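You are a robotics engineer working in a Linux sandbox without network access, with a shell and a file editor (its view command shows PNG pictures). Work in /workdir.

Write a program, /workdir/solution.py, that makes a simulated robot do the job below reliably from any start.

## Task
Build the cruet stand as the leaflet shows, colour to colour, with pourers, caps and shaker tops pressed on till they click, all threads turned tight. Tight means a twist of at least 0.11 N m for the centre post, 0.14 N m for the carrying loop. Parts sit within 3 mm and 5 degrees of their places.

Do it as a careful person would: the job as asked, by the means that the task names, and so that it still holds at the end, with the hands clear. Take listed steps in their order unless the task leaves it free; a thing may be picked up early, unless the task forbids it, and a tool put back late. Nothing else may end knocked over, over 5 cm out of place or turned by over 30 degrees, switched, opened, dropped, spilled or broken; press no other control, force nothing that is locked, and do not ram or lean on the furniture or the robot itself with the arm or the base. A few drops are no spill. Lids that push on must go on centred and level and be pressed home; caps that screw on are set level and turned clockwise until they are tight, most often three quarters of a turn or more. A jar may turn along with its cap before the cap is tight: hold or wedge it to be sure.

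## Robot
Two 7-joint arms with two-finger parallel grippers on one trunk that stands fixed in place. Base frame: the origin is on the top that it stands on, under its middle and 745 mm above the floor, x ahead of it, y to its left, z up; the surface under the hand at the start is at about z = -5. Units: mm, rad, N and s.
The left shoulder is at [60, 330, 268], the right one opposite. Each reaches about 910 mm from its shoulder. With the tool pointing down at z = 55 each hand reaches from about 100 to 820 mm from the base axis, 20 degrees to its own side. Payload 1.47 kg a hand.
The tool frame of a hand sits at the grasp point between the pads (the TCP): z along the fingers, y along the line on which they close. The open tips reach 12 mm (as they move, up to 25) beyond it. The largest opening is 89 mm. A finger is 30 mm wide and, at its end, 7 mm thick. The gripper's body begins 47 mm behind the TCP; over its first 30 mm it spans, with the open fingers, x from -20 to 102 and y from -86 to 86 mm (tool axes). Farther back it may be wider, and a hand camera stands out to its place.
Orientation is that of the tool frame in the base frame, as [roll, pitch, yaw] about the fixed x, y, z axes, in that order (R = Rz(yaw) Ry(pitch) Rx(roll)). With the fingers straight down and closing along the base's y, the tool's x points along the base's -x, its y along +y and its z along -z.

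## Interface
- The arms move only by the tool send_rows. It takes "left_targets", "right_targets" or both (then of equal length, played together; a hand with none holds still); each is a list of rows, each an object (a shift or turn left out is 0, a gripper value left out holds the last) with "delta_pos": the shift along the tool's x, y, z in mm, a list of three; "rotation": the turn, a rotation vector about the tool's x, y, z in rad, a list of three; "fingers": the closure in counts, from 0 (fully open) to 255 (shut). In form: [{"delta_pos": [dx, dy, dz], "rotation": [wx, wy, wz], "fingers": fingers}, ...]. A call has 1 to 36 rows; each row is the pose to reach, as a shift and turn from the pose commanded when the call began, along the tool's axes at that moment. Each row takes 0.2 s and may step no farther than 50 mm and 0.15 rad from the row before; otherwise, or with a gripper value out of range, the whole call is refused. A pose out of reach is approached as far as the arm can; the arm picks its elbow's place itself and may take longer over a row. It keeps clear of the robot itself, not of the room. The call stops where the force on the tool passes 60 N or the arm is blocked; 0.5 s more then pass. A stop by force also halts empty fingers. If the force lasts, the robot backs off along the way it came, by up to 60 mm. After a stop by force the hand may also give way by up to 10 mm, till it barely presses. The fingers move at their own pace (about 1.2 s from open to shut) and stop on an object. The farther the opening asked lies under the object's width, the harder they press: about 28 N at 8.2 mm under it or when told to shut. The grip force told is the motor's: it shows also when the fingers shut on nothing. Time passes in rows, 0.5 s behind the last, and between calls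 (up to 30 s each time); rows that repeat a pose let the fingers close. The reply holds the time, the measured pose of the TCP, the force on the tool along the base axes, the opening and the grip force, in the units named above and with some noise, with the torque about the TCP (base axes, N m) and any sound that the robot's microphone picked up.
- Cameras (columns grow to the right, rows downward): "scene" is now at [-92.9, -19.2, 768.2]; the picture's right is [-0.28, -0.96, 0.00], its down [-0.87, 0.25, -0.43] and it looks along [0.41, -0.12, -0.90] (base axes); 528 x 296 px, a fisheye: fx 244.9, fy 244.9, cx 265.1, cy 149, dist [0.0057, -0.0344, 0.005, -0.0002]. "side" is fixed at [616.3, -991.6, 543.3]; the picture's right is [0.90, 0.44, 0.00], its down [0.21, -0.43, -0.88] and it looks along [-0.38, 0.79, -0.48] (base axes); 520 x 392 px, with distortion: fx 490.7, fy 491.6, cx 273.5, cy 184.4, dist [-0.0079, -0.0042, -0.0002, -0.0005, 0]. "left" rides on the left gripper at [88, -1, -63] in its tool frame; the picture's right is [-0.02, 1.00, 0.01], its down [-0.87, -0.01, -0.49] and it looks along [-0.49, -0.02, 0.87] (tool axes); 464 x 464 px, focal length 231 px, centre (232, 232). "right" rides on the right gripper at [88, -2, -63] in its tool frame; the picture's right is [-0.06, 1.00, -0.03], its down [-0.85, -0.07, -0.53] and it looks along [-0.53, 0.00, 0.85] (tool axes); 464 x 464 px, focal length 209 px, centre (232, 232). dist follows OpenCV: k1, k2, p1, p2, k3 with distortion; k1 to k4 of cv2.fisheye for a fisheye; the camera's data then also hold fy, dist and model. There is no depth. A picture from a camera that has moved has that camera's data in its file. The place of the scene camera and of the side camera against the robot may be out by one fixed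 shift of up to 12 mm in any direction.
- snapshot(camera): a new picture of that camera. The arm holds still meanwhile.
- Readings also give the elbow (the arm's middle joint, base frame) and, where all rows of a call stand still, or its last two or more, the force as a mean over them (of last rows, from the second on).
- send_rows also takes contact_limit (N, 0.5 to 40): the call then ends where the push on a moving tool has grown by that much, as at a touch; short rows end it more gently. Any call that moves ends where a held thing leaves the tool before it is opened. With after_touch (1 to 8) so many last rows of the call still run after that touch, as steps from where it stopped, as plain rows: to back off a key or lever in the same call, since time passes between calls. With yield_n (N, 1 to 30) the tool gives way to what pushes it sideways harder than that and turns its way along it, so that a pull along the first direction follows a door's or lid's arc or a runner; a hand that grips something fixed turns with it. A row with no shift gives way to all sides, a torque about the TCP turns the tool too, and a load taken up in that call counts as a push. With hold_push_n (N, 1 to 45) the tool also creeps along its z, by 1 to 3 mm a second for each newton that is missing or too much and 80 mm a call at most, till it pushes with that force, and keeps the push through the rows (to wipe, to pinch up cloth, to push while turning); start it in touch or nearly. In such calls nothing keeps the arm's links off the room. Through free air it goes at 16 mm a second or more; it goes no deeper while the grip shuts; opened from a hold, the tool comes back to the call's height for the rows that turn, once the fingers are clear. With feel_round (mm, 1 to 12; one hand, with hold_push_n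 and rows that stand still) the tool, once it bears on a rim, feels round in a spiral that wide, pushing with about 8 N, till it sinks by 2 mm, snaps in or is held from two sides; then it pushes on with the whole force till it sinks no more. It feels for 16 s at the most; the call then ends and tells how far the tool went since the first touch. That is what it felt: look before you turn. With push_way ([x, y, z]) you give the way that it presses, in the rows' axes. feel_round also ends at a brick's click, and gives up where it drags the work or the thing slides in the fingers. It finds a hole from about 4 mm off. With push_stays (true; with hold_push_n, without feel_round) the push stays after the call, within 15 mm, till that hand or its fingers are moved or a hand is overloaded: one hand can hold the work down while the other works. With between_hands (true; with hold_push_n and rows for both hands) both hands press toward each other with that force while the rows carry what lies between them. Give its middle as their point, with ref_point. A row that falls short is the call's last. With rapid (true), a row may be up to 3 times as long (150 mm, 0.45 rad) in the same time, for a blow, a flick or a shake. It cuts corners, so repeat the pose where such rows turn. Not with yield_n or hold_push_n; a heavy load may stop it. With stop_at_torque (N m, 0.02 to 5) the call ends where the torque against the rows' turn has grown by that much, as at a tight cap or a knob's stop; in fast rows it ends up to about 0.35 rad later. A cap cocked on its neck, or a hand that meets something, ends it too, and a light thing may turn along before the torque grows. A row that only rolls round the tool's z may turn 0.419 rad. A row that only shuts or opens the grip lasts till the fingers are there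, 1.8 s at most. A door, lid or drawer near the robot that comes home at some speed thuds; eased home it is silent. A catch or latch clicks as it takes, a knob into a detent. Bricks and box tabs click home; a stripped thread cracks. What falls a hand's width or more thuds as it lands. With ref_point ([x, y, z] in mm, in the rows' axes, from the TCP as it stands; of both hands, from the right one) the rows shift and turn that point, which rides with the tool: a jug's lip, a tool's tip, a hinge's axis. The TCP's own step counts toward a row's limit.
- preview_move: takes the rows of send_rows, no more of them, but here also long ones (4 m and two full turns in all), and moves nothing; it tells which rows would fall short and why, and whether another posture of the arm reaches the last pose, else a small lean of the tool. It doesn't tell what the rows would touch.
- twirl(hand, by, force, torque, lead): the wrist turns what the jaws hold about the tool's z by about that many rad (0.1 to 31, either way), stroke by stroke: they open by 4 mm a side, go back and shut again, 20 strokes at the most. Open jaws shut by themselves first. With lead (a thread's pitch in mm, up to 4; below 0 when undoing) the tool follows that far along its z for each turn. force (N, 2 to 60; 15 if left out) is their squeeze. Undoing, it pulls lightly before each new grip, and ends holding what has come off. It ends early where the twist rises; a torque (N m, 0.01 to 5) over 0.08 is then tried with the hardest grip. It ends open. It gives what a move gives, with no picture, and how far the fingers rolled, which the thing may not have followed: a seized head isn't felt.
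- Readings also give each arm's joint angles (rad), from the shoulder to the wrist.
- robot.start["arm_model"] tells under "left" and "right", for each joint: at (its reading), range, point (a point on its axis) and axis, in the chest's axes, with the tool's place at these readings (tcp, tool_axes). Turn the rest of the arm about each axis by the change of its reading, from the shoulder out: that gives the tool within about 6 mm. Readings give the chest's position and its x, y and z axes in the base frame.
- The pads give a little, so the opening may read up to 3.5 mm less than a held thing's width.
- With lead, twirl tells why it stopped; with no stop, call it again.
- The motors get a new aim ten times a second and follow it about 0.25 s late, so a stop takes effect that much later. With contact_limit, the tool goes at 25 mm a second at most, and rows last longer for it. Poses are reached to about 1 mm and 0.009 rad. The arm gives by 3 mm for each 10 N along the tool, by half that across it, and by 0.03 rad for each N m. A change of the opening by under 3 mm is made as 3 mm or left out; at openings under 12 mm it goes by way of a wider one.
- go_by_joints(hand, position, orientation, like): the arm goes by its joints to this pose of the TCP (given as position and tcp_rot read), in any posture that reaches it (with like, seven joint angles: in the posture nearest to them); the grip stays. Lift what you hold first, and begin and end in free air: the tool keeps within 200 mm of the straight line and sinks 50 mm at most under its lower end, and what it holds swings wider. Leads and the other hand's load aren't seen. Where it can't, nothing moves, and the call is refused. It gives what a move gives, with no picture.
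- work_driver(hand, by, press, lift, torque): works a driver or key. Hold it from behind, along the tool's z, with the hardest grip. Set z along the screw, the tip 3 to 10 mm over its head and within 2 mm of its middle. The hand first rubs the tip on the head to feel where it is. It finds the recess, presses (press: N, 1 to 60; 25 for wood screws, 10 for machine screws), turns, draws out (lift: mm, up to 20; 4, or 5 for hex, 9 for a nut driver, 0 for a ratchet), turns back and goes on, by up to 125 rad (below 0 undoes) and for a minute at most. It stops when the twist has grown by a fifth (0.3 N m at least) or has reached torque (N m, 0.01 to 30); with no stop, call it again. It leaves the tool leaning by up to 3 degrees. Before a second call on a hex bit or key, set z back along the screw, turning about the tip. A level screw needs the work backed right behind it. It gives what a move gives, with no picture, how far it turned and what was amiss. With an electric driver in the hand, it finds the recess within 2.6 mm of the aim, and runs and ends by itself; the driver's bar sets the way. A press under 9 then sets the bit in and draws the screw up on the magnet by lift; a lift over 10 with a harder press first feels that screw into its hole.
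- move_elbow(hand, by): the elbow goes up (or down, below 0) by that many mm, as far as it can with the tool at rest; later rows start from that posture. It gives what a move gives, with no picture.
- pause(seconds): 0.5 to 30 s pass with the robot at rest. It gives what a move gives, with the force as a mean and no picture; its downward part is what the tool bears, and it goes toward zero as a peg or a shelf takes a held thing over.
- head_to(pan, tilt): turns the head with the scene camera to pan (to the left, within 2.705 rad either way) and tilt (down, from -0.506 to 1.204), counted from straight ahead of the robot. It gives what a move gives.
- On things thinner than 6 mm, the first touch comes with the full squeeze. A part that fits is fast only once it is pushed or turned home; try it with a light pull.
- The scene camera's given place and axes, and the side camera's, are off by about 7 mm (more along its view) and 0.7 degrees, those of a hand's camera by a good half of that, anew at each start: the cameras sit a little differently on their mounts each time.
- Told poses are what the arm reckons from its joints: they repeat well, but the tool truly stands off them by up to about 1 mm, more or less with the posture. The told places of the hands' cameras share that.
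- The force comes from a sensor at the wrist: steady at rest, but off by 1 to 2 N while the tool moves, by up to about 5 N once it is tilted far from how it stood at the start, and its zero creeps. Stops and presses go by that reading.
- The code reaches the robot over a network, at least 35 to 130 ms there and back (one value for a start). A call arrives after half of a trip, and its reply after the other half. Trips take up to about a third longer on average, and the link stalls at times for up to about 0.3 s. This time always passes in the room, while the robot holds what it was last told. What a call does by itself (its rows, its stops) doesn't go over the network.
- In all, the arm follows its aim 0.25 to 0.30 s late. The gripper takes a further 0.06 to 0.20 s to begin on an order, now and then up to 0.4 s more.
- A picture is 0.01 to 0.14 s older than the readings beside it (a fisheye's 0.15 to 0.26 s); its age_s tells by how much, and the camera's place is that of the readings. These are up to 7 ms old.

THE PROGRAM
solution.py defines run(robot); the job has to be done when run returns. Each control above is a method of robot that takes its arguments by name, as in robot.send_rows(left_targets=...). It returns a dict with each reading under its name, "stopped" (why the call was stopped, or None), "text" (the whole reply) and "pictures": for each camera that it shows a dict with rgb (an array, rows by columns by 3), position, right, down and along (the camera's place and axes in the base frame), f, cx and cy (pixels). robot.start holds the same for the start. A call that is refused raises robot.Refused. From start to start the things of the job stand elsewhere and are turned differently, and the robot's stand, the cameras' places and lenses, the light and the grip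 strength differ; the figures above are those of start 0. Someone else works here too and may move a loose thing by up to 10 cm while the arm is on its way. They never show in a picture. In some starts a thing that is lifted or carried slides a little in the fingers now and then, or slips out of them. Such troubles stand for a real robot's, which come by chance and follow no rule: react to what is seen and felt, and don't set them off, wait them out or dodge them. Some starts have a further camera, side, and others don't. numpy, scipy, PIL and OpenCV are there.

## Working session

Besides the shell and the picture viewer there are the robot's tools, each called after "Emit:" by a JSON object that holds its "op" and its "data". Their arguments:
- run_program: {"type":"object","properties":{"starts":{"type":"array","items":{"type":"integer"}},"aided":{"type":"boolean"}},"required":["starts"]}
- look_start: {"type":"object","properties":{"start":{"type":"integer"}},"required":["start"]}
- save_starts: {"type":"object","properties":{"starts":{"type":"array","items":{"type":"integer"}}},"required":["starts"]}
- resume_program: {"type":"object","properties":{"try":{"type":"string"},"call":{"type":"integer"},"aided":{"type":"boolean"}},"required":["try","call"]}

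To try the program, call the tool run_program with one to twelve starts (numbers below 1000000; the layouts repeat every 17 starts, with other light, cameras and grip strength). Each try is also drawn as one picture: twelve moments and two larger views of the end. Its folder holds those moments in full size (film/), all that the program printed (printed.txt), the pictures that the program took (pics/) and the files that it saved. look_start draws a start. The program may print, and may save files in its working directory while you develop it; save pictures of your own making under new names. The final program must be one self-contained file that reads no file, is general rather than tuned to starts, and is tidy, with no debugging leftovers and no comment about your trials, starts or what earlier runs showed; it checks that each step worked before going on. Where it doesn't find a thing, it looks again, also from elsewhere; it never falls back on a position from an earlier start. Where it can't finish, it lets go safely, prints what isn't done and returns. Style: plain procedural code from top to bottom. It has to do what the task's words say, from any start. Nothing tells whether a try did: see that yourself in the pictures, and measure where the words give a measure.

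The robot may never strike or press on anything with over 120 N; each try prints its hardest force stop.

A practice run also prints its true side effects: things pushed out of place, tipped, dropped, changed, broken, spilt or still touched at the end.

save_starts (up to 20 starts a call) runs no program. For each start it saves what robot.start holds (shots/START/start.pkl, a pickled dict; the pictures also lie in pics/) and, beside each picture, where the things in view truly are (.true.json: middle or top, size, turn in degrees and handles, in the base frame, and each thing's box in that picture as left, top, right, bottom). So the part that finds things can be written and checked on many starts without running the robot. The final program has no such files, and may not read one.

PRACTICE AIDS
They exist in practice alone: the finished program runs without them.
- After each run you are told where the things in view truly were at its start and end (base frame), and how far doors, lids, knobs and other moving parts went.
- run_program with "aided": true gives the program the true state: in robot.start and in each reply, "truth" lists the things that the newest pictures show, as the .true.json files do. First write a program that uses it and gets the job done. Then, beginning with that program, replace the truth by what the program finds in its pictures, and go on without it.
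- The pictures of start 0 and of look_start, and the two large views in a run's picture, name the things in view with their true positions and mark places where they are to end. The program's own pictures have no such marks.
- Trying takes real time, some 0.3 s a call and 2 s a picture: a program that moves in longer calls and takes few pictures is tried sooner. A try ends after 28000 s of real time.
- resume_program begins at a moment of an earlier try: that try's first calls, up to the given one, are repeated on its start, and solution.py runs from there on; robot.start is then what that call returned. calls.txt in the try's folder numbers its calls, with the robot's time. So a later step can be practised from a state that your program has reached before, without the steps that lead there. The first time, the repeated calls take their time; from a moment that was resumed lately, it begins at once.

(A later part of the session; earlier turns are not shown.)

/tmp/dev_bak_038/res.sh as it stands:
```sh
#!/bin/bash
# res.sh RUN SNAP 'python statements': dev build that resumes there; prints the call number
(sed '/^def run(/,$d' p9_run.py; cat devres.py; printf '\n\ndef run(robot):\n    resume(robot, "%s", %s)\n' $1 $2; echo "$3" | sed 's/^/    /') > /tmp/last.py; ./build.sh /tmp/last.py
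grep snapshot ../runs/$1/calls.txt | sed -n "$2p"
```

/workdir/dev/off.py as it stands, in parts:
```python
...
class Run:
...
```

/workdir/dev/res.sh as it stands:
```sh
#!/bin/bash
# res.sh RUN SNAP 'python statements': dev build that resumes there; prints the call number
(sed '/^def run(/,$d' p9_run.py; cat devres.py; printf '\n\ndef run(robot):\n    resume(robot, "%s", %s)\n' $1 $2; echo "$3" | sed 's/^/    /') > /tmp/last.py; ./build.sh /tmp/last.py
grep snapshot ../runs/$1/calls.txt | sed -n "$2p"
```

```bash
cd /workdir/dev && cat devres.py && cat devlog.py && python - <<'EOF'
from off import *
r=Run('038_start140')
for nm in ('post','plate','sleeve','loop'):
    print(nm,next(i for i in range(1,len(r.meta)) if nm in r.meta[i]['state']['done']))
prev=None
for i in range(1,len(r.meta)):
    d=r.meta[i]['state']['done']
    if d!=prev: print(i,d[-1:] ,end='; ')
    prev=list(d)
EOF
```

```text
def resume(robot, d, n):
    f = open(f'/workdir/runs/{d}/views.pkl', 'rb')
    for i in range(n): m = _pickle.load(f)
    class R0: start = _pickle.load(open('/workdir/shots/0/start.pkl', 'rb'))
    begin(R0); W.update(m['state']); W['robot'] = robot
    if 'left_position' in robot.start: W['reply'] = robot.start


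import time as _time, sys as _sys, pickle as _pickle, copy as _copy  # DEV
np.set_printoptions(suppress=True, linewidth=250, precision=2)  # DEV
_LOG = {'n': 0, 't0': _time.time()}  # DEV


def log(*a):  # DEV
    if 'f' not in _LOG:  # DEV
        _LOG['f'] = open('log.txt', 'w')  # DEV
    a = [round(float(x), 2) if isinstance(x, (float, np.floating)) else x for x in a]  # DEV
    print('[%.1f %d]' % (W.get('reply', {}).get('t', 0), _time.time() - _LOG['t0']), *a, file=_LOG['f'], flush=True)  # DEV


def log_reply(hand, r, aim):  # DEV
    skip = ('t:', 'left_', 'right_', 'chest', 'head ', 'stops so far', 'left joints allow', 'right joints allow')  # DEV
    p, R = tool_pose(hand)  # DEV
    log('   .', hand, p, 'e', None if aim is None else p - aim[0], 'F', force(hand), 'T', np.array(r[hand + '_wrist_torque']), 'w', opening(hand), r[hand + '_grip_force'], *[l for l in r['text'].split('\n') if not l.startswith(skip)])  # DEV


def keep(view, picture, truth=None):  # DEV
    _LOG['n'] += 1  # DEV
    view['n'] = _LOG['n']  # DEV
    state = {k: W[k] for k in W if k not in ('robot', 'reply', 'arm', 'views')}  # DEV
    state['reply'] = {k: v for k, v in W['reply'].items() if k not in ('pictures', 'text', 'arm_model')}  # DEV
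    with open('views.pkl', 'ab') as f:  # DEV
        _pickle.dump(dict(hand=view['hand'], picture={k: v for k, v in picture.items() if k != 'rgb'}, state=state, truth=truth), f)  # DEV
    log('   snap', _LOG['n'], view['hand'])  # DEV
post 33
plate 40
sleeve 66
loop 74
1 []; 33 ['post']; 40 ['plate']; 66 ['sleeve']; 74 ['loop']; 81 ['orange shaker']; 88 ['green shaker']; 95 ['black cruet']; 102 ['yellow cruet']; 109 ['blue cruet']; 116 ['red cruet']; 123 ['black pourer']; 130 ['yellow pourer']; 137 ['blue pourer']; 144 ['red pourer']; 152 ['black cap']; 160 ['yellow cap']; 168 ['blue cap']; 176 ['red cap']; 183 ['orange top']; 190 ['green top']; 
```

```bash
cd /workdir/dev && cat p5_parts.py
```

```text
# ---------------------------------------------------------------- the parts

# The wells, counterclockwise round the base. The first lies 30 degrees left of the board's x.
COLOURS = ('blue', 'black', 'orange', 'green', 'yellow', 'red')
CRUETS, SHAKERS = ('black', 'yellow', 'blue', 'red'), ('orange', 'green')
WELLS = {colour: 60 * heading(np.radians(30 + 60 * k)) for k, colour in enumerate(COLOURS)}
BOTTLES, SMALL = ('cruet', 'shaker'), ('pourer', 'cap', 'top')
LYING, OVER = np.pi / 2, np.pi

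# Each kind stands on z = 0 of its own frame. middle: the height of the point that it is sought by;
# rests: its tilt, and that point's height over the ground, in the ways that it can rest;
# paint: the radius and the heights at which it shows its colour; period: the turn after which it looks the same.
KINDS = dict(
    base=dict(shape=[tube(0, 25.4, 0.6, at=WELLS[colour] - 0.6 * UP) for colour in HUES], middle=0, period=2 * np.pi),
    plate=dict(shape=[tube(6.5, 14, 12)] + [tube(21.5, 25.5, 3.5, at=at) for at in WELLS.values()],
               radius=85.5, height=12, middle=6, rests=[(0, 14), (0, 7)], period=np.pi / 3, bulk=[(85.5, 0, 4), (14, 4, 12)]),
    cruet=dict(shape=[solid([(0, 0), (19.7, 0), (19.7, 74), (10.5, 88), (10.5, 102), (7.5, 102), (7.5, 88), (0, 88)])],
               radius=20, height=102, middle=70, rests=[(0, 70), (LYING, 20)], paint=(20, 40, 58),
               bulk=[(20, 0, 77), (15.5, 77, 85), (10.5, 85, 102)]),
    shaker=dict(shape=[solid([(0, 0), (20, 0), (20, 67), (17.5, 70), (17.5, 78), (13.5, 78), (13.5, 68), (0, 68)])],
                radius=20, height=78, middle=65, rests=[(0, 65), (LYING, 20)], paint=(20, 38, 57)),
    top=dict(shape=[solid([(0, 9), (18, 9), (18, 0), (21.3, 0), (21.3, 11), (18.5, 13), (0, 13)])],
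             radius=21.3, height=13, middle=6.5, rests=[(0, 6.5), (LYING, 21.3), (OVER, 6.5)], paint=(12, 13, 13)),
    loop=dict(shape=[tube(0, 13, 14), solid([(18 + 2.4 * np.cos(a), 2.4 + 2.4 * np.sin(a)) for a in np.arange(8) * np.pi / 4],
                                           at=(-2.4, 0, 34.5), axis=(1, 0, 0))],
              radius=20.5, height=55, middle=17, rests=[(1.81, 11.2), (0, 17)], period=np.pi, bulk=[(13, 0, 19), (20.5, 19, 55)]),
    post=dict(shape=[solid([(0, 0), (13.5, 0), (13.5, 4), (9, 4), (9, 33), (6, 33), (6, 133), (3, 133), (3, 143), (0, 143)])],
              radius=13.5, height=143, middle=30, rests=[(0, 30), (1.63, 11.7)], bulk=[(13.5, 0, 4), (9, 4, 33), (6, 33, 143)]),
    sleeve=dict(shape=[tube(6.7, 11.5, 89)], radius=11.5, height=89, middle=80, rests=[(0, 80), (LYING, 11.5)]),
    pourer=dict(shape=[solid([(0, 0), (6, 0), (7, 2), (7, 10), (12.3, 10), (12.3, 20), (3.7, 20), (3.7, 31), (2.3, 39), (0, 39)])],
                radius=12.3, height=39, middle=15, rests=[(LYING, 12.3), (0, 15), (2.056, 13.2), (1.01, 13.1)],
                paint=(10, 14, 16), bulk=[(7, 0, 10), (12.3, 10, 20), (4, 20, 39)]),
    cap=dict(shape=[solid([(0, 19), (4.2, 19), (4.2, 2.5), (6.2, 0), (9.1, 0), (9.35, 21.3), (7.8, 22.8), (0, 22.8)])],
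             radius=9.5, height=23, middle=11.5, rests=[(LYING, 9.5), (0, 11.5), (OVER, 11.5)], paint=(8, 8, 15)))

PARTS = ['post', 'plate', 'sleeve', 'loop'] + [f'{colour} {kind}' for kind, colours in (
    ('shaker', SHAKERS), ('cruet', CRUETS), ('pourer', CRUETS), ('cap', CRUETS), ('top', SHAKERS)) for colour in colours]


def kind_of(name):
    return name.split()[-1]


def colour_of(name):
    return name.split()[0]


def middle_of(name):
    part = W['parts'][name]
    return part['p'] + KINDS[kind_of(name)]['middle'] * part['R'][:, 2]


def part_blocks(name):
    part, kind = W['parts'][name], KINDS[kind_of(name)]
    return [block(part['p'] + (low + high) / 2 * part['R'][:, 2], [0, 0, (high - low) / 2], radius, part['R'])
            for radius, low, high in kind.get('bulk', [(kind['radius'], 0, kind['height'])])]


def part_balls(name):
    """Balls round a part, in its own frame."""
    kind = KINDS[kind_of(name)]
    if name == 'plate':
        return np.array([[*(r * heading(a) + 4 * UP), 12] for r in (40, 76) for a in np.arange(0, 6.2, 17 / r)])
    return np.array([[0, 0, z, kind['radius'] + 2] for z in np.linspace(6, kind['height'] - 6, int(kind['height'] / 12))])


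# ---------------------------------------------------------------- the board

BOARD_TOP, BOARD_THICKNESS = -16.6, 8.0


def on_board(X):
    """Points given in the board's frame, whose origin is the base's middle at the height of the wells' rims."""
    p, R = W['board']
    return np.asarray(X, float) @ R.T + p


def board_block(low, high, radius=0.0):
    low, high = np.array(low, float), np.array(high, float)
    return block(on_board((low + high) / 2 + BOARD_TOP * UP), (high - low) / 2, radius, W['board'][1])


def ground(X):
    """The points of the board or of the table under X."""
    top = W['board'][0][2] + BOARD_TOP
    X = X * [1, 1, 0] + top * UP
    return X - BOARD_THICKNESS * UP * (block_distance(board_block([-132, -451, -8], [234, 451, 0]), X) > 0.5)[..., None]


def grid(middle, half_x, half_y, step):
    x, y = (np.arange(-(half // step), half // step + 1) * step for half in (half_x, half_y))
    return np.stack(np.meshgrid(x, y, 0.0, indexing='ij'), -1)[:, :, 0] + middle


# ---------------------------------------------------------------- finding parts in pictures

@lru_cache(maxsize=None)
def sketch(kind, toward):
    """Some points of a kind's outline as seen from a direction, and second ones a little along its edges."""
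    X, T, outer = outline(KINDS[kind]['shape'], KINDS[kind]['middle'] * UP + 280 * unit(toward))
    order = np.r_[np.arange(len(X)), np.flatnonzero(outer)]
    pick = order[np.linspace(0, len(order) - 1, 40 if kind in SMALL else 70).astype(int)]
    return np.stack([X[pick], X[pick] + 0.3 * T[pick]])


def match(kind, middles, R, views):
    """How well a kind's outline lies on the views' edges, for many places of its middle."""
    total, weight = np.zeros(len(middles)), np.full(len(middles), 0.1)
    for view in views:
        toward = (camera(view)[0] - middles) @ R
        worth = sample(np.maximum(view['clear'], kind in ('base', 'plate')), project(view, middles))
        worth = worth * np.minimum(250 ** 2 / (toward ** 2).sum(1), 2)
        near = worth > 0.25
        if not near.any():
            continue
        toward, spin = unit(toward[near]), 1.0
        if 'period' not in KINDS[kind]:
            spin = np.exp(1j * bearing(toward.T))[:, None, None]
            toward = np.c_[np.hypot(toward[:, 0], toward[:, 1]), 0 * toward[:, 1], toward[:, 2]]
        steps = np.round(toward * (4 if 'period' in KINDS[kind] else 16))
        _, first, which = np.unique(steps @ [1, 40, 1600], return_index=True, return_inverse=True)
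        X = np.stack([sketch(kind, tuple(steps[i])) for i in first])[which]
        flat = (X[..., 0] + 1j * X[..., 1]) * spin
        X = np.stack([flat.real, flat.imag, X[..., 2] - KINDS[kind]['middle']], -1)
        pixels = project(view, (X.reshape(-1, 3) @ R.T).reshape(X.shape) + middles[near, None, None])
        dx, dy = np.moveaxis(pixels[:, 1] - pixels[:, 0], -1, 0)
        (cosine, sine), clear = np.moveaxis(sample(view['edges'], pixels[:, 0]), -1, 0), sample(view['clear'], pixels[:, 0])
        total[near] -= worth[near] * (clear * (cosine * (dx * dx - dy * dy) + sine * 2 * dx * dy) / (dx * dx + dy * dy + 1e-12)).mean(1)
        weight[near] += worth[near] * clear.mean(1)
    return total / weight


def promise(name, X, views):
    """How much the views suggest a part's middle at each point, by colour or by a wealth of edges."""
    total, weight = 0, 0.3
    for view in views:
        pixels = project(view, X)
        worth = sample(view['clear'], pixels) * np.minimum(400 ** 2 / ((X - camera(view)[0]) ** 2).sum(1), 3)
        if kind_of(name) in SMALL:
            cue = cv2.GaussianBlur(likeness(view['albedo'], colour_of(name)), (0, 0), 2.5) * np.sqrt(view['corners'] + 0.01)
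        elif kind_of(name) in BOTTLES:
            cue = cv2.GaussianBlur(np.minimum(view['albedo'].min(2), 0.8), (0, 0), 4)
        else:
            cue = view['corners']
        total, weight = total + worth * np.sqrt(sample(cue, pixels).clip(0)), weight + worth
    return total / weight


def tint(kind, p, R, views):
    """The colour of a part in a pose, with 1 for white."""
    radius, low, high = KINDS[kind]['paint']
    total, weight = np.full(3, 1e-4), 1e-4
    for view in views:
        toward = camera(view)[0] - p - high * R[:, 2]
        side = unit(toward) - (unit(toward) @ R[:, 2]) * R[:, 2]
        ring = p + radius * np.array([turn(R[:, 2], a) @ unit(side) for a in np.linspace(-0.9, 0.9, 7)])
        pixels = project(view, ring + np.linspace(low, high, 7)[:, None, None] * R[:, 2])
        worth, colours = 1e5 * sample(view['clear'], pixels).min() / (toward @ toward), sample(view['albedo'], pixels)
        if kind in BOTTLES:
            # A label is judged against the white body under it, and by its darker parts, which bear no print.
            below = project(view, ring + 24 * R[:, 2])
            colours = (colours / (sample(view['albedo'], below) + 0.01)).reshape(-1, 3)
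            colours = colours[np.argsort(colours.min(1))[:25]]
            worth *= (side @ side) ** 2 * sample(view['clear'], below).min()
        total, weight = total + worth * np.median(colours.reshape(-1, 3), 0), weight + worth
    return total / weight


def label_colour(kind, rgb):
    """The colour, of those that a kind of bottle has, that is nearest to a label's."""
    hue, saturation, value = cv2.cvtColor(np.float32([[rgb]]), cv2.COLOR_RGB2HSV)[0, 0]
    if kind == 'cruet' and value < 0.58:
        return 'black'
    colours = SHAKERS if kind == 'shaker' else CRUETS[1:]
    return min(colours, key=lambda colour: abs(wrap(np.radians(hue - HUES[colour][0])))) if saturation > 0.15 else None


def outline_merit(kind, p, R, views):
    return match(kind, p[None] + KINDS[kind]['middle'] * R[:, 2], R, views)[0]


def merit(name, p, R, views):
    """How well the views show a part in a pose, by its outline and its colour."""
    kind, share = kind_of(name), 1.0
    if 'paint' in KINDS[kind]:
        rgb = tint(kind, p, R, views)
        share = 0.4 + 0.6 * min(1, 2 * likeness(rgb, colour_of(name)))
        if kind in BOTTLES and label_colour(kind, rgb) == colour_of(name):
            share = max(share, 0.88)
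    return share * outline_merit(kind, p, R, views)


def best_poses(name, middles, axes, views, count):
    """The distinct poses, of all with these middles and axes, in which a part matches best: (merit, p, R)."""
    kind, best = kind_of(name), []
    scores = np.array([match(kind, middles, R, views) for R in axes])
    while len(best) < count and scores.max() > -1:
        k, i = np.unravel_index(scores.argmax(), scores.shape)
        p = middles[i] - KINDS[kind]['middle'] * axes[k][:, 2]
        best.append((merit(name, p, axes[k], views), p, axes[k]))
        scores[:, np.linalg.norm(middles - middles[i], axis=1) < 18] = -1
    return best


def likely_middles(name, middles, views):
    """Those of many points that are worth matching: for a small part the ones round the peaks of its promise."""
    worth, near = promise(name, middles, views), []
    order = np.argsort(-worth)
    if kind_of(name) not in SMALL:
        return middles[order[:1500]]
    middles = left = middles[order[:4000]]
    while len(left) and len(near) < 16:
        near.append(middles[np.linalg.norm(middles - left[0], axis=1) < 9])
        left = left[np.linalg.norm(left - left[0], axis=1) > 15]
    return np.vstack(near)


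def search(name, places, views, count=3, lift=0):
    """The poses in which a part matches best, resting lift over the ground at any of the places: (merit, p, R), best first."""
    kind, info, found = kind_of(name), KINDS[kind_of(name)], []
    views = [without_cloth(view) for view in views] if kind in SMALL else views
    for tilt, height in info['rests']:
        middles = ground(places) + (height + lift) * UP
        middles = likely_middles(name, middles, views) if len(middles) > 400 else middles
        period = 2 * np.pi if np.sin(tilt) > 0.3 else info.get('period', 0.01)
        step = 8 / max(info['radius'], info['middle'], info['height'] - info['middle'], 24)
        axes = [turn(UP, yaw) @ turn([0, 1, 0], tilt) for yaw in np.linspace(0, period, int(period / step) + 1, endpoint=False)]
        for _, p, R in best_poses(name, middles, axes, views, count):
            near = grid(p + info['middle'] * R[:, 2], 2.4, 2.4, 1.2).reshape(-1, 3)
            found += best_poses(name, near, [turn(UP, k * step / 3) @ R for k in (0, 1, -1)[:len(axes)]], views, 1)
        found.sort(key=lambda f: -f[0])
        if info['height'] > 50 and found[0][0] > 0.4:
            break
    return found[:count]


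def block_balls(b):
    """Points whose hull is a block."""
    ring = np.array([heading(a) for a in np.arange(0.2, 6.28, 0.39)])
    X = np.vstack([np.sign(ring) * b['half'] + b['radius'] * ring + z * UP for z in (-b['half'][2], b['half'][2])])
    return np.c_[X @ b['axes'].T + b['middle'], np.full(len(X), 2.0)]


def without(views, blocks):
    """Copies of the views in which the blocks are masked out."""
    views = [dict(view, clear=view['clear'].copy()) for view in views]
    for view in views:
        for b in blocks:
            cover(view, view['clear'], block_balls(b))
    return views


def without_cloth(view):
    """A copy of a view in which a pale cloth is masked out, since its rim may hang over a small part."""
    away, (red, green, _) = np.ones_like(view['clear']), cv2.split(view['rgb'])
    for b in W['cloths']:
        cover(view, away, block_balls(dict(b, radius=55)))
    if away.all():
        return view
    pale = (away == 0) & (red > 0.85 * green) & (green > 0.55 * np.percentile(green[away == 0], 90))
    core = cv2.erode(cv2.medianBlur(np.uint8(pale), 5), np.ones((13, 13)))
    return dict(view, clear=view['clear'] * (1 - cv2.dilate(core, np.ones((13, 13)))))
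```

```bash
cd /workdir/dev && ./res.sh 038_start140 33 '
def lay(name, rest, dz=0):
    hand = nearer_hand(middle_of(name))
    measure(hand, name)
    for spare in spare_goals(name, rest, 6):
        spare = [(p + dz * UP, R) for p, R in spare]
        plan = plan_grip(name, hand, spare, 30, True)
        if np.isfinite(plan["cost"]):
            if take(name, plan):
                put_down(plan["hand"], spare)
            break
    log("LAID", name, W["parts"][name])
def do(name):
    for k in range(6):
        if name not in W["done"]:
            log("==", name, k)
            mount(name)
lay("plate", 1, -2); do("plate")
lay("sleeve", 1); do("sleeve")
lay("loop", 1); do("loop")
lay("orange shaker", 1); do("orange shaker")
park("left"); park("right")
print(W["done"])
'
```

```text
unused: ['_copy', 'survey', 'build']
120 239.1 s snapshot
```

Emit:
{"op": "resume_program", "data": {"try": "038_start140", "call": 120, "aided": true}}

```text
start 140: the program ran to its end; ended at 741 s after 276 calls; force stops 0; side effects: none; picture: runs/044_start140/film.png
truly, at the start (base frame, mm): ring plate middle [505.0, 198.0, 13.0], turned -100.0 degrees; wooden sleeve middle [512.0, -247.0, 47.0], turned 76.0 degrees; soy cruet middle [519.0, -426.0, 54.0], turned 120.0 degrees; vinegar cruet middle [370.0, 258.0, 54.0], turned -82.0 degrees; chilli cruet middle [319.0, 117.0, 54.0], turned 40.0 degrees; sesame cruet middle [521.0, -606.0, 54.0], turned -12.0 degrees; pepper shaker middle [520.0, -324.0, 42.0], turned 175.0 degrees; spice shaker middle [445.0, -602.0, 42.0], turned -179.0 degrees; centre post middle [379.0, -24.0, 74.0], turned -117.0 degrees; carrying loop middle [493.0, -126.0, 12.0], turned 34.0 degrees; black pourer middle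 [133.0, -470.0, 7.0], turned 131.0 degrees; black spout cap middle [95.0, 111.0, 4.0], turned -32.0 degrees; blue pourer middle [146.0, -46.0, 7.0], turned 101.0 degrees; blue spout cap middle [195.0, -578.0, 12.0], turned 101.0 degrees; red pourer middle [205.0, -526.0, 15.0], turned 61.0 degrees; red spout cap middle [88.0, 225.0, 4.0], turned -96.0 degrees
truly, at the end (base frame, mm): ring plate middle [318.0, -156.0, 55.0], turned -91.0 degrees; wooden sleeve middle [317.0, -156.0, 105.0], turned 59.0 degrees; soy cruet middle [519.0, -426.0, 54.0], turned 120.0 degrees; vinegar cruet middle [370.0, 258.0, 54.0], turned -82.0 degrees; chilli cruet middle [319.0, 117.0, 54.0], turned 40.0 degrees; sesame cruet middle [521.0, -606.0, 54.0], turned -12.0 degrees; pepper shaker middle [520.0, -324.0, 42.0], turned 175.0 degrees; spice shaker middle [266.0, -124.0, 54.0], turned 33.0 degrees; centre post middle [318.0, -156.0, 86.0], turned -103.0 degrees; carrying loop middle [318.0, -156.0, 178.0], turned -17.0 degrees; black pourer middle [133.0, -470.0, 7.0], turned 131.0 degrees; black spout cap middle [95.0, 111.0, 4.0], turned -32.0 degrees; blue pourer middle [146.0, -46.0, 7.0], turned 101.0 degrees; blue spout cap middle [193.0, -577.0, 12.0], turned 176.0 degrees; red pourer middle [203.0, -524.0, 15.0], turned 130.0 degrees; red spout cap middle [88.0, 225.0, 4.0], turned -96.0 degrees
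['post', 'plate', 'sleeve', 'loop', 'orange shaker']
```

```bash
cd /workdir/dev && grep -v '   \. \|snap\|twist' ../runs/044_start140/log.txt | cut -c1-220
```

```text
[242.9 207] measured plate 0.0 0.65 0.0 [505.47 197.67   8.43] [-0.02  0.06  1.  ] [-0.14  0.14 -3.01] [1, 2]
[242.9 207] grip plate ('right', 0, 0.0, 5.1, 6.0, 8.1) [ 0.63  0.2   0.07  2.32 -0.02  0.62  0.02]
[242.9 208] grip plate ('right', 0, 0.0, 5.1, 6.0, 8.0) [ 0.63  0.2   0.09  2.32 -0.03  0.63  0.19]
[242.9 208] grip plate ('right', 0, 0.0, 5.1, 6.0, 8.0) [ 0.6   0.2   0.08  2.32 -0.03  0.63 -0.14]
[242.9 208] grip plate ('right', 0, 0.0, 5.1, 6.0, 8.0) [ 0.62  0.21  0.11  2.31 -0.04  0.63  0.36]
[242.9 208] grip plate ('right', 0, 0.0, 5.1, 6.0, 8.0) [ 0.58  0.21  0.09  2.31 -0.03  0.63 -0.31]
[242.9 208] grip plate ('left', 0, 0.0, 5.1, 5.6, 7.5) [ 0.18  0.14 -0.03  2.4   0.01  0.6  -1.16]
[242.9 209] grip plate ('left', 0, 0.0, 5.1, 5.6, 7.5) [ 0.17  0.16 -0.03  2.37  0.01  0.61 -1.31]
[242.9 209] grip plate ('left', 0, 0.0, 5.1, 5.5, 7.4) [ 0.18  0.12 -0.02  2.42  0.    0.6  -1.  ]
[242.9 209] grip plate ('left', 0, 0.0, 5.1, 5.6, 7.6) [-0.28  0.2   0.41  2.34 -0.14  0.62 -1.36]
[242.9 209] grip plate ('left', 0, 0.0, 5.1, 5.5, 7.4) [ 0.18  0.11 -0.01  2.44  0.    0.59 -0.84]
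[242.9 209] grip plate ('right', 0, 0.0, 5.1, 6.0, 7.9) [-0.34 -0.23 -0.09  2.82 -0.04  0.55  1.22]
[242.9 209] grip plate ('right', 0, 0.0, 5.1, 6.1, 7.9) [-0.34 -0.2  -0.08  2.8  -0.03  0.54  1.37]
[242.9 209] grip plate ('right', 0, 0.0, 5.1, 6.1, 8.0) [-0.59 -0.2  -0.15  2.8  -0.06  0.54 -1.31]
[242.9 210] grip plate ('right', 0, 0.0, 5.1, 6.1, 7.9) [-0.35 -0.18 -0.06  2.77 -0.02  0.54  1.52]
[242.9 210] grip plate ('right', 0, 0.0, 5.1, 6.1, 8.0) [-0.58 -0.18 -0.16  2.77 -0.05  0.54 -1.46]
[242.9 210] grip plate ('right', 0, 0.0, 3.9, 6.0, 8.8) [ 0.94  0.9   0.02  1.16 -0.08  1.12  1.17]
[256.5 219] grip plate ('right', 0, 0.0, 3.9, 6.0, 8.8)
[256.5 219] still there plate 0.58
[271.5 234] left plate 0.29 0.08
[271.5 234] LAID plate {'p': array([505.85, 198.08,   8.35]), 'R': array([[ 0.65, -0.76, -0.02],
       [ 0.76,  0.64,  0.06],
       [-0.03, -0.05,  1.  ]])}
[271.5 234] == plate 0
[271.5 234] grip plate ('left', -10, 0.0, 3.5, 4.2, 6.3) [0.22 0.48 0.03 1.86 0.06 0.94 0.02]
[282.1 243] measured plate 0.0 0.69 0.0 [506.37 205.28   8.38] [-0.02  0.05  1.  ] [0.54 7.18 0.03] [5, 6]
[282.1 244] grip plate ('left', -10, 0.0, 3.4, 3.9, 6.0) [ 0.09  0.49  0.17  1.86 -0.02  0.94  0.07]
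[287.2 247] grip plate ('left', -10, 0.0, 3.4, 3.9, 6.0)
[287.2 247] still there plate 0.52
[292.4 252] in hand plate 1.0 0.49
[296.5 258] in hand plate 1.0 0.43
[307.1 270] poke 0 0 -0.82 [0. 0. 0.]
[310.4 274] left plate 0.54 0.14
[316.2 279] base 0.48 [-0.67 -0.23 -0.37] -0.71
[316.2 280] plate 0.68 [ 0.77  0.01 29.63] 58.9
[316.2 281] INSPECT plate 0.65 [ 0.76 -0.03 -0.8 ] 1.05 [11, 12]
[323.3 289] measured sleeve 0.0 0.31 0.0 [305.71 283.7   10.11] [ 1.   -0.03 -0.06] [ 14.33  -1.56 -78.33] [13, 14]
[323.3 290] grip sleeve ('left', -60, 0.0, 4.2, 6.4, 7.7) [ 1.27  0.42 -0.36  2.06 -0.54  0.8   2.04]
[323.3 290] grip sleeve ('right', -45, 0.0, 3.1, 5.0, 5.9) [ 0.36  0.28  0.07  2.34  1.39  0.7  -2.37]
[323.3 290] grip sleeve ('right', -45, 0.0, 3.1, 4.8, 5.7) [ 0.92  0.28  0.05  2.34 -1.41  0.73  2.37]
[323.3 291] grip sleeve ('right', -45, 0.0, 3.1, 4.7, 5.5) [ 0.08  0.69  0.35  1.71  0.47  1.25 -2.35]
[323.3 291] grip sleeve ('right', -45, 0.0, 3.1, 4.2, 4.9) [ 0.95  0.66  0.1   1.68 -0.71  1.37  2.5 ]
[323.3 291] grip sleeve ('right', -60, 0.0, 4.2, 6.5, 7.5) [ 0.95  0.87  0.15  1.3  -0.77  0.98  1.74]
[323.3 292] grip sleeve ('left', -45, 0.0, 3.1, 5.0, 7.0) [ 0.54  0.16  0.02  2.5  -1.42  0.73  2.44]
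[323.3 292] grip sleeve ('left', -45, 0.0, 3.1, 5.0, 6.5) [-0.07  0.16  0.02  2.5   1.42  0.73 -2.44]
[323.3 292] grip sleeve ('left', -45, 0.0, 3.1, 4.2, 5.4) [ 0.83  0.54 -0.25  1.91 -0.55  1.22  2.47]
[323.3 293] grip sleeve ('left', -45, 0.0, 3.1, 4.7, 6.2) [-0.35  0.55  0.28  1.92  0.54  1.21 -2.46]
[323.3 293] grip sleeve ('right', 75, 0.0, 6.3, 12.7, 14.4) [ 0.24 -0.49 -1.04  2.9  -1.02  0.42 -2.44]
[323.3 293] grip sleeve ('right', -45, 0.0, 3.1, 5.5, 6.5) [-1.03 -0.15 -0.01  2.87  1.35  0.79 -2.55]
[323.3 293] grip sleeve ('right', -45, 0.0, 3.1, 5.0, 6.0) [-0.01 -0.15 -0.09  2.87 -1.35  0.8   2.55]
[323.3 294] grip sleeve ('right', -45, 0.0, 3.1, 4.8, 5.6) [-0.95  0.25 -0.07  2.34  0.65  1.2  -2.7 ]
[323.3 294] grip sleeve ('right', -45, 0.0, 3.1, 4.0, 4.7) [-0.1   0.25 -0.02  2.35 -0.63  1.19  2.68]
[323.3 294] grip sleeve None None
[323.3 294] grip sleeve None None
[323.3 295] grip sleeve None None
[323.3 295] grip sleeve None None
[323.3 295] grip sleeve None None
[323.3 295] grip sleeve None None
[323.3 295] LAID sleeve {'p': array([371.18, 282.56,   3.43]), 'R': array([[1., 0., 0.],
       [0., 1., 0.],
       [0., 0., 1.]])}
[323.3 295] == sleeve 0
[323.3 295] grip sleeve None None
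[335.7 306] measured sleeve 0.0 0.19 0.0 [301.19 285.49  14.77] [ 1.   -0.01  0.  ] [ 10.01   2.45 -68.65] [15, 16]
[344.5 316] again sleeve 0.4 0.5 [198.22 308.03   7.07]
[352.3 325] measured sleeve 0.0 0.32 0.0 [210.31 303.55  -5.38] [1.   0.   0.04] [12.07 -1.49 -9.29] [20, 21]
[352.3 325] again sleeve 0.4 0.44 [384.9  283.11  15.07]
[358.6 332] measured sleeve 0.0 0.26 0.0 [217.82 295.86  21.14] [ 1.   -0.01  0.  ] [-7.36  5.24  6.16] [22, 23]
[358.6 332] again sleeve 0.4 0.41 [295.18 290.53  15.07]
[365.2 341] measured sleeve 0.0 0.3 0.0 [304.61 282.11   7.76] [ 1.   -0.02 -0.01] [ 9.81 -2.09 -7.79] [24, 25]
[390.2 363] again sleeve 0.0 0.63 [ 513.42 -246.72    3.57]
[397.7 369] measured sleeve 0.0 0.7 0.0 [ 512.95 -246.88    4.13] [-0.  0.  1.] [-0.59 -0.13  0.56] [34, 35]
[397.7 370] grip sleeve ('right', 0, 0.0, 0.0, 0.4, 1.9) [ 0.15  0.1   0.03  2.22 -0.    0.82 -0.09]
[401.6 373] grip sleeve ('right', 0, 0.0, 0.0, 0.4, 1.9)
[401.6 373] still there sleeve 0.73
[406.6 377] in hand sleeve 0.0 0.71
[409.5 381] in hand sleeve 0.0 0.68
[419.2 395] poke 0 0 0.76 [0. 0. 0.]
[422.3 399] left sleeve 0.64 0.3
[428.3 404] base 0.59 [1.1  0.46 0.02] -0.79
[428.3 405] plate 0.72 [ 0.62  0.1  30.89] 58.97
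[428.3 405] INSPECT sleeve 0.68 [-0.41 -0.25  0.63] 0.48 [40, 41]
[440.3 415] measured loop 0.0 0.65 0.0 [ 478.03 -102.64   19.34] [ 0.56 -0.8  -0.2 ] [ 0.43 -0.51  1.23] [42, 43, 44]
[440.3 415] grip loop ('right', 0, 0.0, 0.0, 0.9, 1.2) [ 0.56  0.36  0.04  2.   -0.02  0.78  0.02]
[440.3 415] grip loop ('right', 0, 0.0, 0.0, 0.6, 1.0) [ 0.57  0.36  0.03  2.   -0.02  0.78 -0.89]
[440.3 415] grip loop ('right', 0, 0.0, 0.0, 0.6, 1.0) [ 0.56  0.36  0.05  2.   -0.02  0.78 -2.23]
[440.3 415] grip loop ('right', 0, 0.0, 0.0, 0.6, 0.9) [ 0.56  0.36  0.04  2.   -0.02  0.78 -1.79]
[440.3 415] grip loop ('right', 0, 0.0, 0.0, 0.5, 0.9) [ 0.57  0.36  0.04  2.   -0.02  0.78 -1.33]
[440.3 415] grip loop ('left', 0, 0.0, 0.0, 0.8, 1.3) [ 0.23  0.15  0.03  2.3  -0.01  0.69  0.  ]
[440.3 416] grip loop None None
[440.3 416] grip loop None None
[440.3 416] grip loop None None
[440.3 416] grip loop None None
[440.3 416] grip loop None None
[440.3 416] grip loop None None
[440.3 416] LAID loop {'p': array([ 478.03, -102.64,   19.34]), 'R': array([[-0.13,  0.82,  0.56],
       [ 0.16,  0.58, -0.8 ],
       [-0.98, -0.01, -0.2 ]])}
[440.3 416] == loop 0
[440.3 417] grip loop ('right', -60, 0.0, 0.1, 1.1, 2.1) [-0.14  0.55  0.33  1.9   0.53  1.13 -2.34]
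[449.1 424] measured loop 0.0 0.68 0.0 [ 478.08 -102.52   19.11] [ 0.57 -0.8  -0.2 ] [ 0.12  0.15 -0.16] [45, 46, 47]
[449.1 425] grip loop ('right', -60, 0.0, 0.0, 1.4, 2.3) [-0.14  0.54  0.33  1.92  0.54  1.12 -2.36]
[456.7 430] grip loop ('right', -60, 0.0, 0.0, 1.4, 2.3)
[456.7 430] still there loop 0.65
[461.3 435] in hand loop 2.0 0.53
[468.0 445] in hand loop 0.0 0.42
[471.8 450] NOTE stud 7.5
[476.0 457] poke 0 0 5.4 [0. 0. 0.]
[479.1 461] left loop 0.46 0.06
[657.9 760] base 0.42 [ 1.38  1.04 -0.07] -0.72
[657.9 761] plate 0.69 [ 0.92  0.06 30.76] 58.7
[657.9 761] INSPECT loop 0.38 [-0.25  0.22  0.35] 0.31 [52, 53]
[663.1 766] measured orange shaker 0.0 0.55 0.0 [ 446.38 -601.86    3.06] [-0. -0.  1.] [ 0.49 -0.36 -0.38] [54, 55]
[663.1 766] grip orange shaker ('right', 85, 0.0, 6.6, 7.8, 23.1) [ 0.58  0.36  0.13  2.05 -0.48  0.73 -2.69]
[663.1 766] grip orange shaker ('right', -30, 0.0, 0.3, 2.2, 6.0) [-0.04  0.45  0.25  2.27  1.51  0.9  -2.63]
[663.1 767] grip orange shaker ('right', -30, 0.0, 0.3, 2.7, 5.9) [ 0.96  0.44  0.05  2.27 -1.58  1.01  2.63]
[663.1 767] grip orange shaker ('right', 85, 0.0, 5.0, 5.7, 20.0) [0.52 0.38 0.06 1.98 0.09 0.8  1.26]
[663.1 768] grip orange shaker ('right', -30, 0.0, 1.4, 4.1, 7.3) [ 0.98  0.96  0.05  1.33 -0.8   1.65  2.51]
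[663.1 768] grip orange shaker ('right', 85, 0.0, 7.5, 9.7, 24.7) [ 0.77  0.72  0.14  1.54 -0.09  0.61 -1.95]
[663.1 769] grip orange shaker ('left', -30, 0.0, 3.8, 5.4, 9.6) [ 0.75  0.36  0.04  2.38 -1.36  1.12  2.39]
[663.1 769] grip orange shaker ('left', -30, 0.0, 2.3, 4.3, 8.2) [-0.28  0.36  0.    2.38  1.35  1.11 -2.39]
[663.1 770] grip orange shaker ('left', -30, 0.0, 1.6, 2.7, 6.2) [ 0.87  0.76 -0.2   1.71 -0.63  1.47  2.56]
[663.1 770] grip orange shaker ('left', -30, 0.0, 0.3, 2.2, 6.4) [-0.24  0.75  0.05  1.7   0.71  1.52 -2.6 ]
[663.1 770] grip orange shaker ('right', 85, 0.0, 6.6, 7.7, 22.9) [-0.26 -0.09 -0.04  2.65 -0.5   0.6  -2.59]
[663.1 771] grip orange shaker ('right', -30, 0.0, 0.3, 3.6, 6.5) [ 0.63 -0.7  -1.8   2.79  0.94  0.46 -2.56]
[663.1 771] grip orange shaker ('right', 85, 0.0, 5.0, 5.9, 21.0) [-0.29 -0.12 -0.13  2.66 -0.16  0.55 -2.09]
[663.1 771] grip orange shaker ('right', -30, 0.0, 0.3, 1.7, 4.6) [-1.1   0.56  0.15  2.05  0.63  1.41 -2.71]
[663.1 772] grip orange shaker ('right', -30, 0.0, 3.3, 7.7, 10.9) [ 0.43  0.5  -0.3   2.17 -0.67  1.32  2.97]
[663.1 772] grip orange shaker ('right', -30, 0.0, 0.3, 0.9, 3.7) [-0.9   0.4   0.04  1.89  0.46  1.2   0.76]
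[673.0 778] grip orange shaker ('right', -30, 0.0, 0.3, 0.9, 3.7)
[673.0 778] still there orange shaker 0.56
[691.6 799] left shaker 0.33 0.08
[691.6 799] LAID orange shaker {'p': array([ 400.14, -419.09,   23.02]), 'R': array([[ 0.98,  0.  , -0.21],
       [-0.21,  0.  , -0.98],
       [-0.  ,  1.  ,  0.  ]])}
[691.6 799] == orange shaker 0
[691.6 799] grip orange shaker ('right', -30, 0.0, 0.3, 0.9, 3.8) [-1.1   0.56  0.15  2.05  0.63  1.41 -2.7 ]
[698.1 806] measured orange shaker 0.0 0.63 0.0 [ 393.68 -417.81   21.18] [-0.18 -0.98 -0.  ] [-4.56  0.9  -1.94] [58, 59]
[698.1 806] grip orange shaker ('right', -30, 0.0, 0.4, 1.5, 4.4) [-1.1   0.56  0.16  2.04  0.61  1.42 -2.71]
[703.6 810] grip orange shaker ('right', -30, 0.0, 0.4, 1.5, 4.4)
[703.6 810] still there orange shaker 0.63
[709.0 815] in hand orange shaker 2.0 0.64
[716.5 826] in hand orange shaker 1.5 0.38
[727.2 838] poke 0 0 -0.6 [1.24 0.59 0.  ]
[730.3 841] left shaker 0.41 0.05
[737.6 847] plate 0.63 [ 0.7  -0.51 29.61] 58.61
[737.6 847] lean orange shaker 0.47 0.43 [ 0.11 -0.06  0.99]
[737.6 847] INSPECT orange shaker 0.49 [ 0.16  0.24 -1.91] 0.14 [64, 65]
```

```bash
cd /workdir/dev && ./res.sh 038_start140 33 '
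def lay(name, rest, dz=0):
    hand = nearer_hand(middle_of(name))
    measure(hand, name) or find_again(name)
    for spare in spare_goals(name, rest, 6):
        spare = [(p + dz * UP, R) for p, R in spare]
        plan = plan_grip(name, hand, spare, 30, True)
        if np.isfinite(plan["cost"]):
            if take(name, plan):
                put_down(plan["hand"], spare)
            break
    log("LAID", name, W["parts"][name])
def do(name):
    for k in range(6):
        if name not in W["done"]:
            log("==", name, k)
            mount(name)
lay("plate", 0); do("plate")
lay("sleeve", 1, 3); do("sleeve")
park("left"); park("right")
print(W["done"])
'
```

```text
unused: ['_copy', 'survey', 'build']
120 239.1 s snapshot
```

Emit:
{"op": "resume_program", "data": {"try": "038_start140", "call": 120, "aided": true}}

```text
start 140: the program ran to its end; ended at 425 s after 117 calls; force stops 0; side effects: none; picture: runs/045_start140/film.png
truly, at the start (base frame, mm): ring plate middle [505.0, 198.0, 13.0], turned -100.0 degrees; wooden sleeve middle [512.0, -247.0, 47.0], turned 76.0 degrees; soy cruet middle [519.0, -426.0, 54.0], turned 120.0 degrees; vinegar cruet middle [370.0, 258.0, 54.0], turned -82.0 degrees; chilli cruet middle [319.0, 117.0, 54.0], turned 40.0 degrees; sesame cruet middle [521.0, -606.0, 54.0], turned -12.0 degrees; pepper shaker middle [520.0, -324.0, 42.0], turned 175.0 degrees; spice shaker middle [445.0, -602.0, 42.0], turned -179.0 degrees; centre post middle [379.0, -24.0, 74.0], turned -117.0 degrees; carrying loop middle [493.0, -126.0, 12.0], turned 34.0 degrees; black pourer middle [133.0, -470.0, 7.0], turned 131.0 degrees; black spout cap middle [95.0, 111.0, 4.0], turned -32.0 degrees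; blue pourer middle [146.0, -46.0, 7.0], turned 101.0 degrees; blue spout cap middle [195.0, -578.0, 12.0], turned 101.0 degrees; red pourer middle [205.0, -526.0, 15.0], turned 61.0 degrees; red spout cap middle [88.0, 225.0, 4.0], turned -96.0 degrees
truly, at the end (base frame, mm): ring plate middle [317.0, -156.0, 55.0], turned -148.0 degrees; wooden sleeve middle [316.0, -157.0, 105.0], turned 65.0 degrees; soy cruet middle [519.0, -426.0, 54.0], turned 120.0 degrees; vinegar cruet middle [370.0, 258.0, 54.0], turned -82.0 degrees; chilli cruet middle [319.0, 117.0, 54.0], turned 40.0 degrees; sesame cruet middle [521.0, -606.0, 54.0], turned -12.0 degrees; pepper shaker middle [520.0, -324.0, 42.0], turned 175.0 degrees; spice shaker middle [445.0, -601.0, 42.0], turned -179.0 degrees; centre post middle [316.0, -157.0, 86.0], turned -103.0 degrees; carrying loop middle [493.0, -126.0, 12.0], turned 34.0 degrees; black pourer middle [133.0, -470.0, 7.0], turned 131.0 degrees; black spout cap middle [95.0, 111.0, 4.0], turned -32.0 degrees; blue pourer middle [146.0, -46.0, 7.0], turned 101.0 degrees; blue spout cap middle [193.0, -577.0, 12.0], turned 176.0 degrees; red pourer middle [203.0, -525.0, 15.0], turned 130.0 degrees; red spout cap middle [88.0, 225.0, 4.0], turned -96.0 degrees
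['post', 'plate', 'sleeve']
```

```bash
cd /workdir/dev && grep -v '   \. \|snap\|twist\|grip.*\[' ../runs/045_start140/log.txt | cut -c1-220
```

```text
[242.8 4] measured plate 0.0 0.62 0.0 [505.19 197.76   8.31] [-0.02  0.06  1.  ] [-0.42  0.23 -3.14] [1, 2]
[250.1 10] grip plate ('left', 0, 0.0, 0.9, 4.3, 4.8)
[250.1 10] still there plate 0.55
[263.0 21] left plate 0.38 0.01
[263.0 21] LAID plate {'p': array([496.78, 216.43,  12.1 ]), 'R': array([[-0.27, -0.96, -0.  ],
       [ 0.96, -0.27,  0.  ],
       [-0.  , -0.  ,  1.  ]])}
[263.0 21] == plate 0
[269.4 27] measured plate 0.0 0.57 0.0 [496.17 217.84   8.01] [-0.    0.05  1.  ] [-0.59  1.74 -4.1 ] [5, 6]
[276.2 33] grip plate ('left', 0, 0.0, 0.2, 1.2, 3.7)
[276.2 33] still there plate 0.6
[281.3 37] in hand plate 1.0 0.48
[285.0 41] in hand plate 1.5 0.49
[296.9 54] poke 0 0 -0.37 [0. 0. 0.]
[300.0 57] left plate 0.39 0.04
[306.6 62] base 0.45 [-0.55 -0.25  0.13] -0.69
[306.6 63] plate 0.69 [ 0.88  0.42 29.81] -58.48
[306.6 65] INSPECT plate 0.63 [ 0.9   0.41 -0.41] 0.26 [11, 12]
[314.5 73] measured sleeve 0.0 0.29 0.0 [306.15 284.02  10.61] [ 1.   -0.04 -0.07] [ 14.73  -1.64 -78.13] [13, 14]
[324.9 82] again sleeve 0.4 0.44 [198.35 310.67   7.07]
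[332.3 90] measured sleeve 0.0 0.32 0.0 [210.11 303.5   -5.08] [ 1.   -0.    0.02] [ 11.91  -1.94 -10.44] [18, 19]
[332.3 90] again sleeve 0.4 0.38 [388.68 283.37  15.07]
[338.8 97] measured sleeve 0.0 0.2 0.0 [397.09 285.37  15.02] [-1.    0.06  0.  ] [ 8.48  3.14 -0.02] [20, 21]
[338.8 97] again sleeve 0.4 0.3 [298.42 284.03  15.07]
[345.5 105] measured sleeve 0.0 0.25 0.0 [310.62 286.37  13.49] [ 1.   -0.01 -0.  ] [12.23  4.06 -1.61] [22, 23]
[368.9 122] again sleeve 0.0 0.69 [ 512.22 -247.92    3.57]
[378.6 129] measured sleeve 0.0 0.71 0.0 [ 513.58 -247.37    3.99] [-0. -0.  1.] [1.12 0.52 0.43] [32, 33]
[378.6 134] grip sleeve None None
[378.6 134] grip sleeve None None
[378.6 135] grip sleeve None None
[378.6 135] grip sleeve None None
[378.6 135] grip sleeve None None
[378.6 136] grip sleeve None None
[378.6 136] LAID sleeve {'p': array([ 513.58, -247.37,    3.99]), 'R': array([[ 1.  , -0.01, -0.  ],
       [ 0.01,  1.  , -0.  ],
       [ 0.  ,  0.  ,  1.  ]])}
[378.6 136] == sleeve 0
[390.0 144] measured sleeve 0.0 0.76 0.0 [ 512.97 -246.88    4.13] [-0.  0.  1.] [-0.48  0.53  0.14] [34, 35]
[394.0 147] grip sleeve ('right', 0, 0.0, 0.0, 0.4, 1.9)
[394.0 147] still there sleeve 0.72
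[399.0 151] in hand sleeve 0.0 0.67
[401.7 154] in hand sleeve 0.0 0.65
[411.4 165] poke 0 0 0.96 [0. 0. 0.]
[414.7 168] left sleeve 0.63 0.3
[420.9 173] base 0.6 [ 1.08  0.36 -0.01] -0.75
[420.9 174] plate 0.72 [ 0.54  0.42 30.91] -58.38
[420.9 174] INSPECT sleeve 0.68 [-0.94 -0.11  0.33] 0.14 [40, 41]
```

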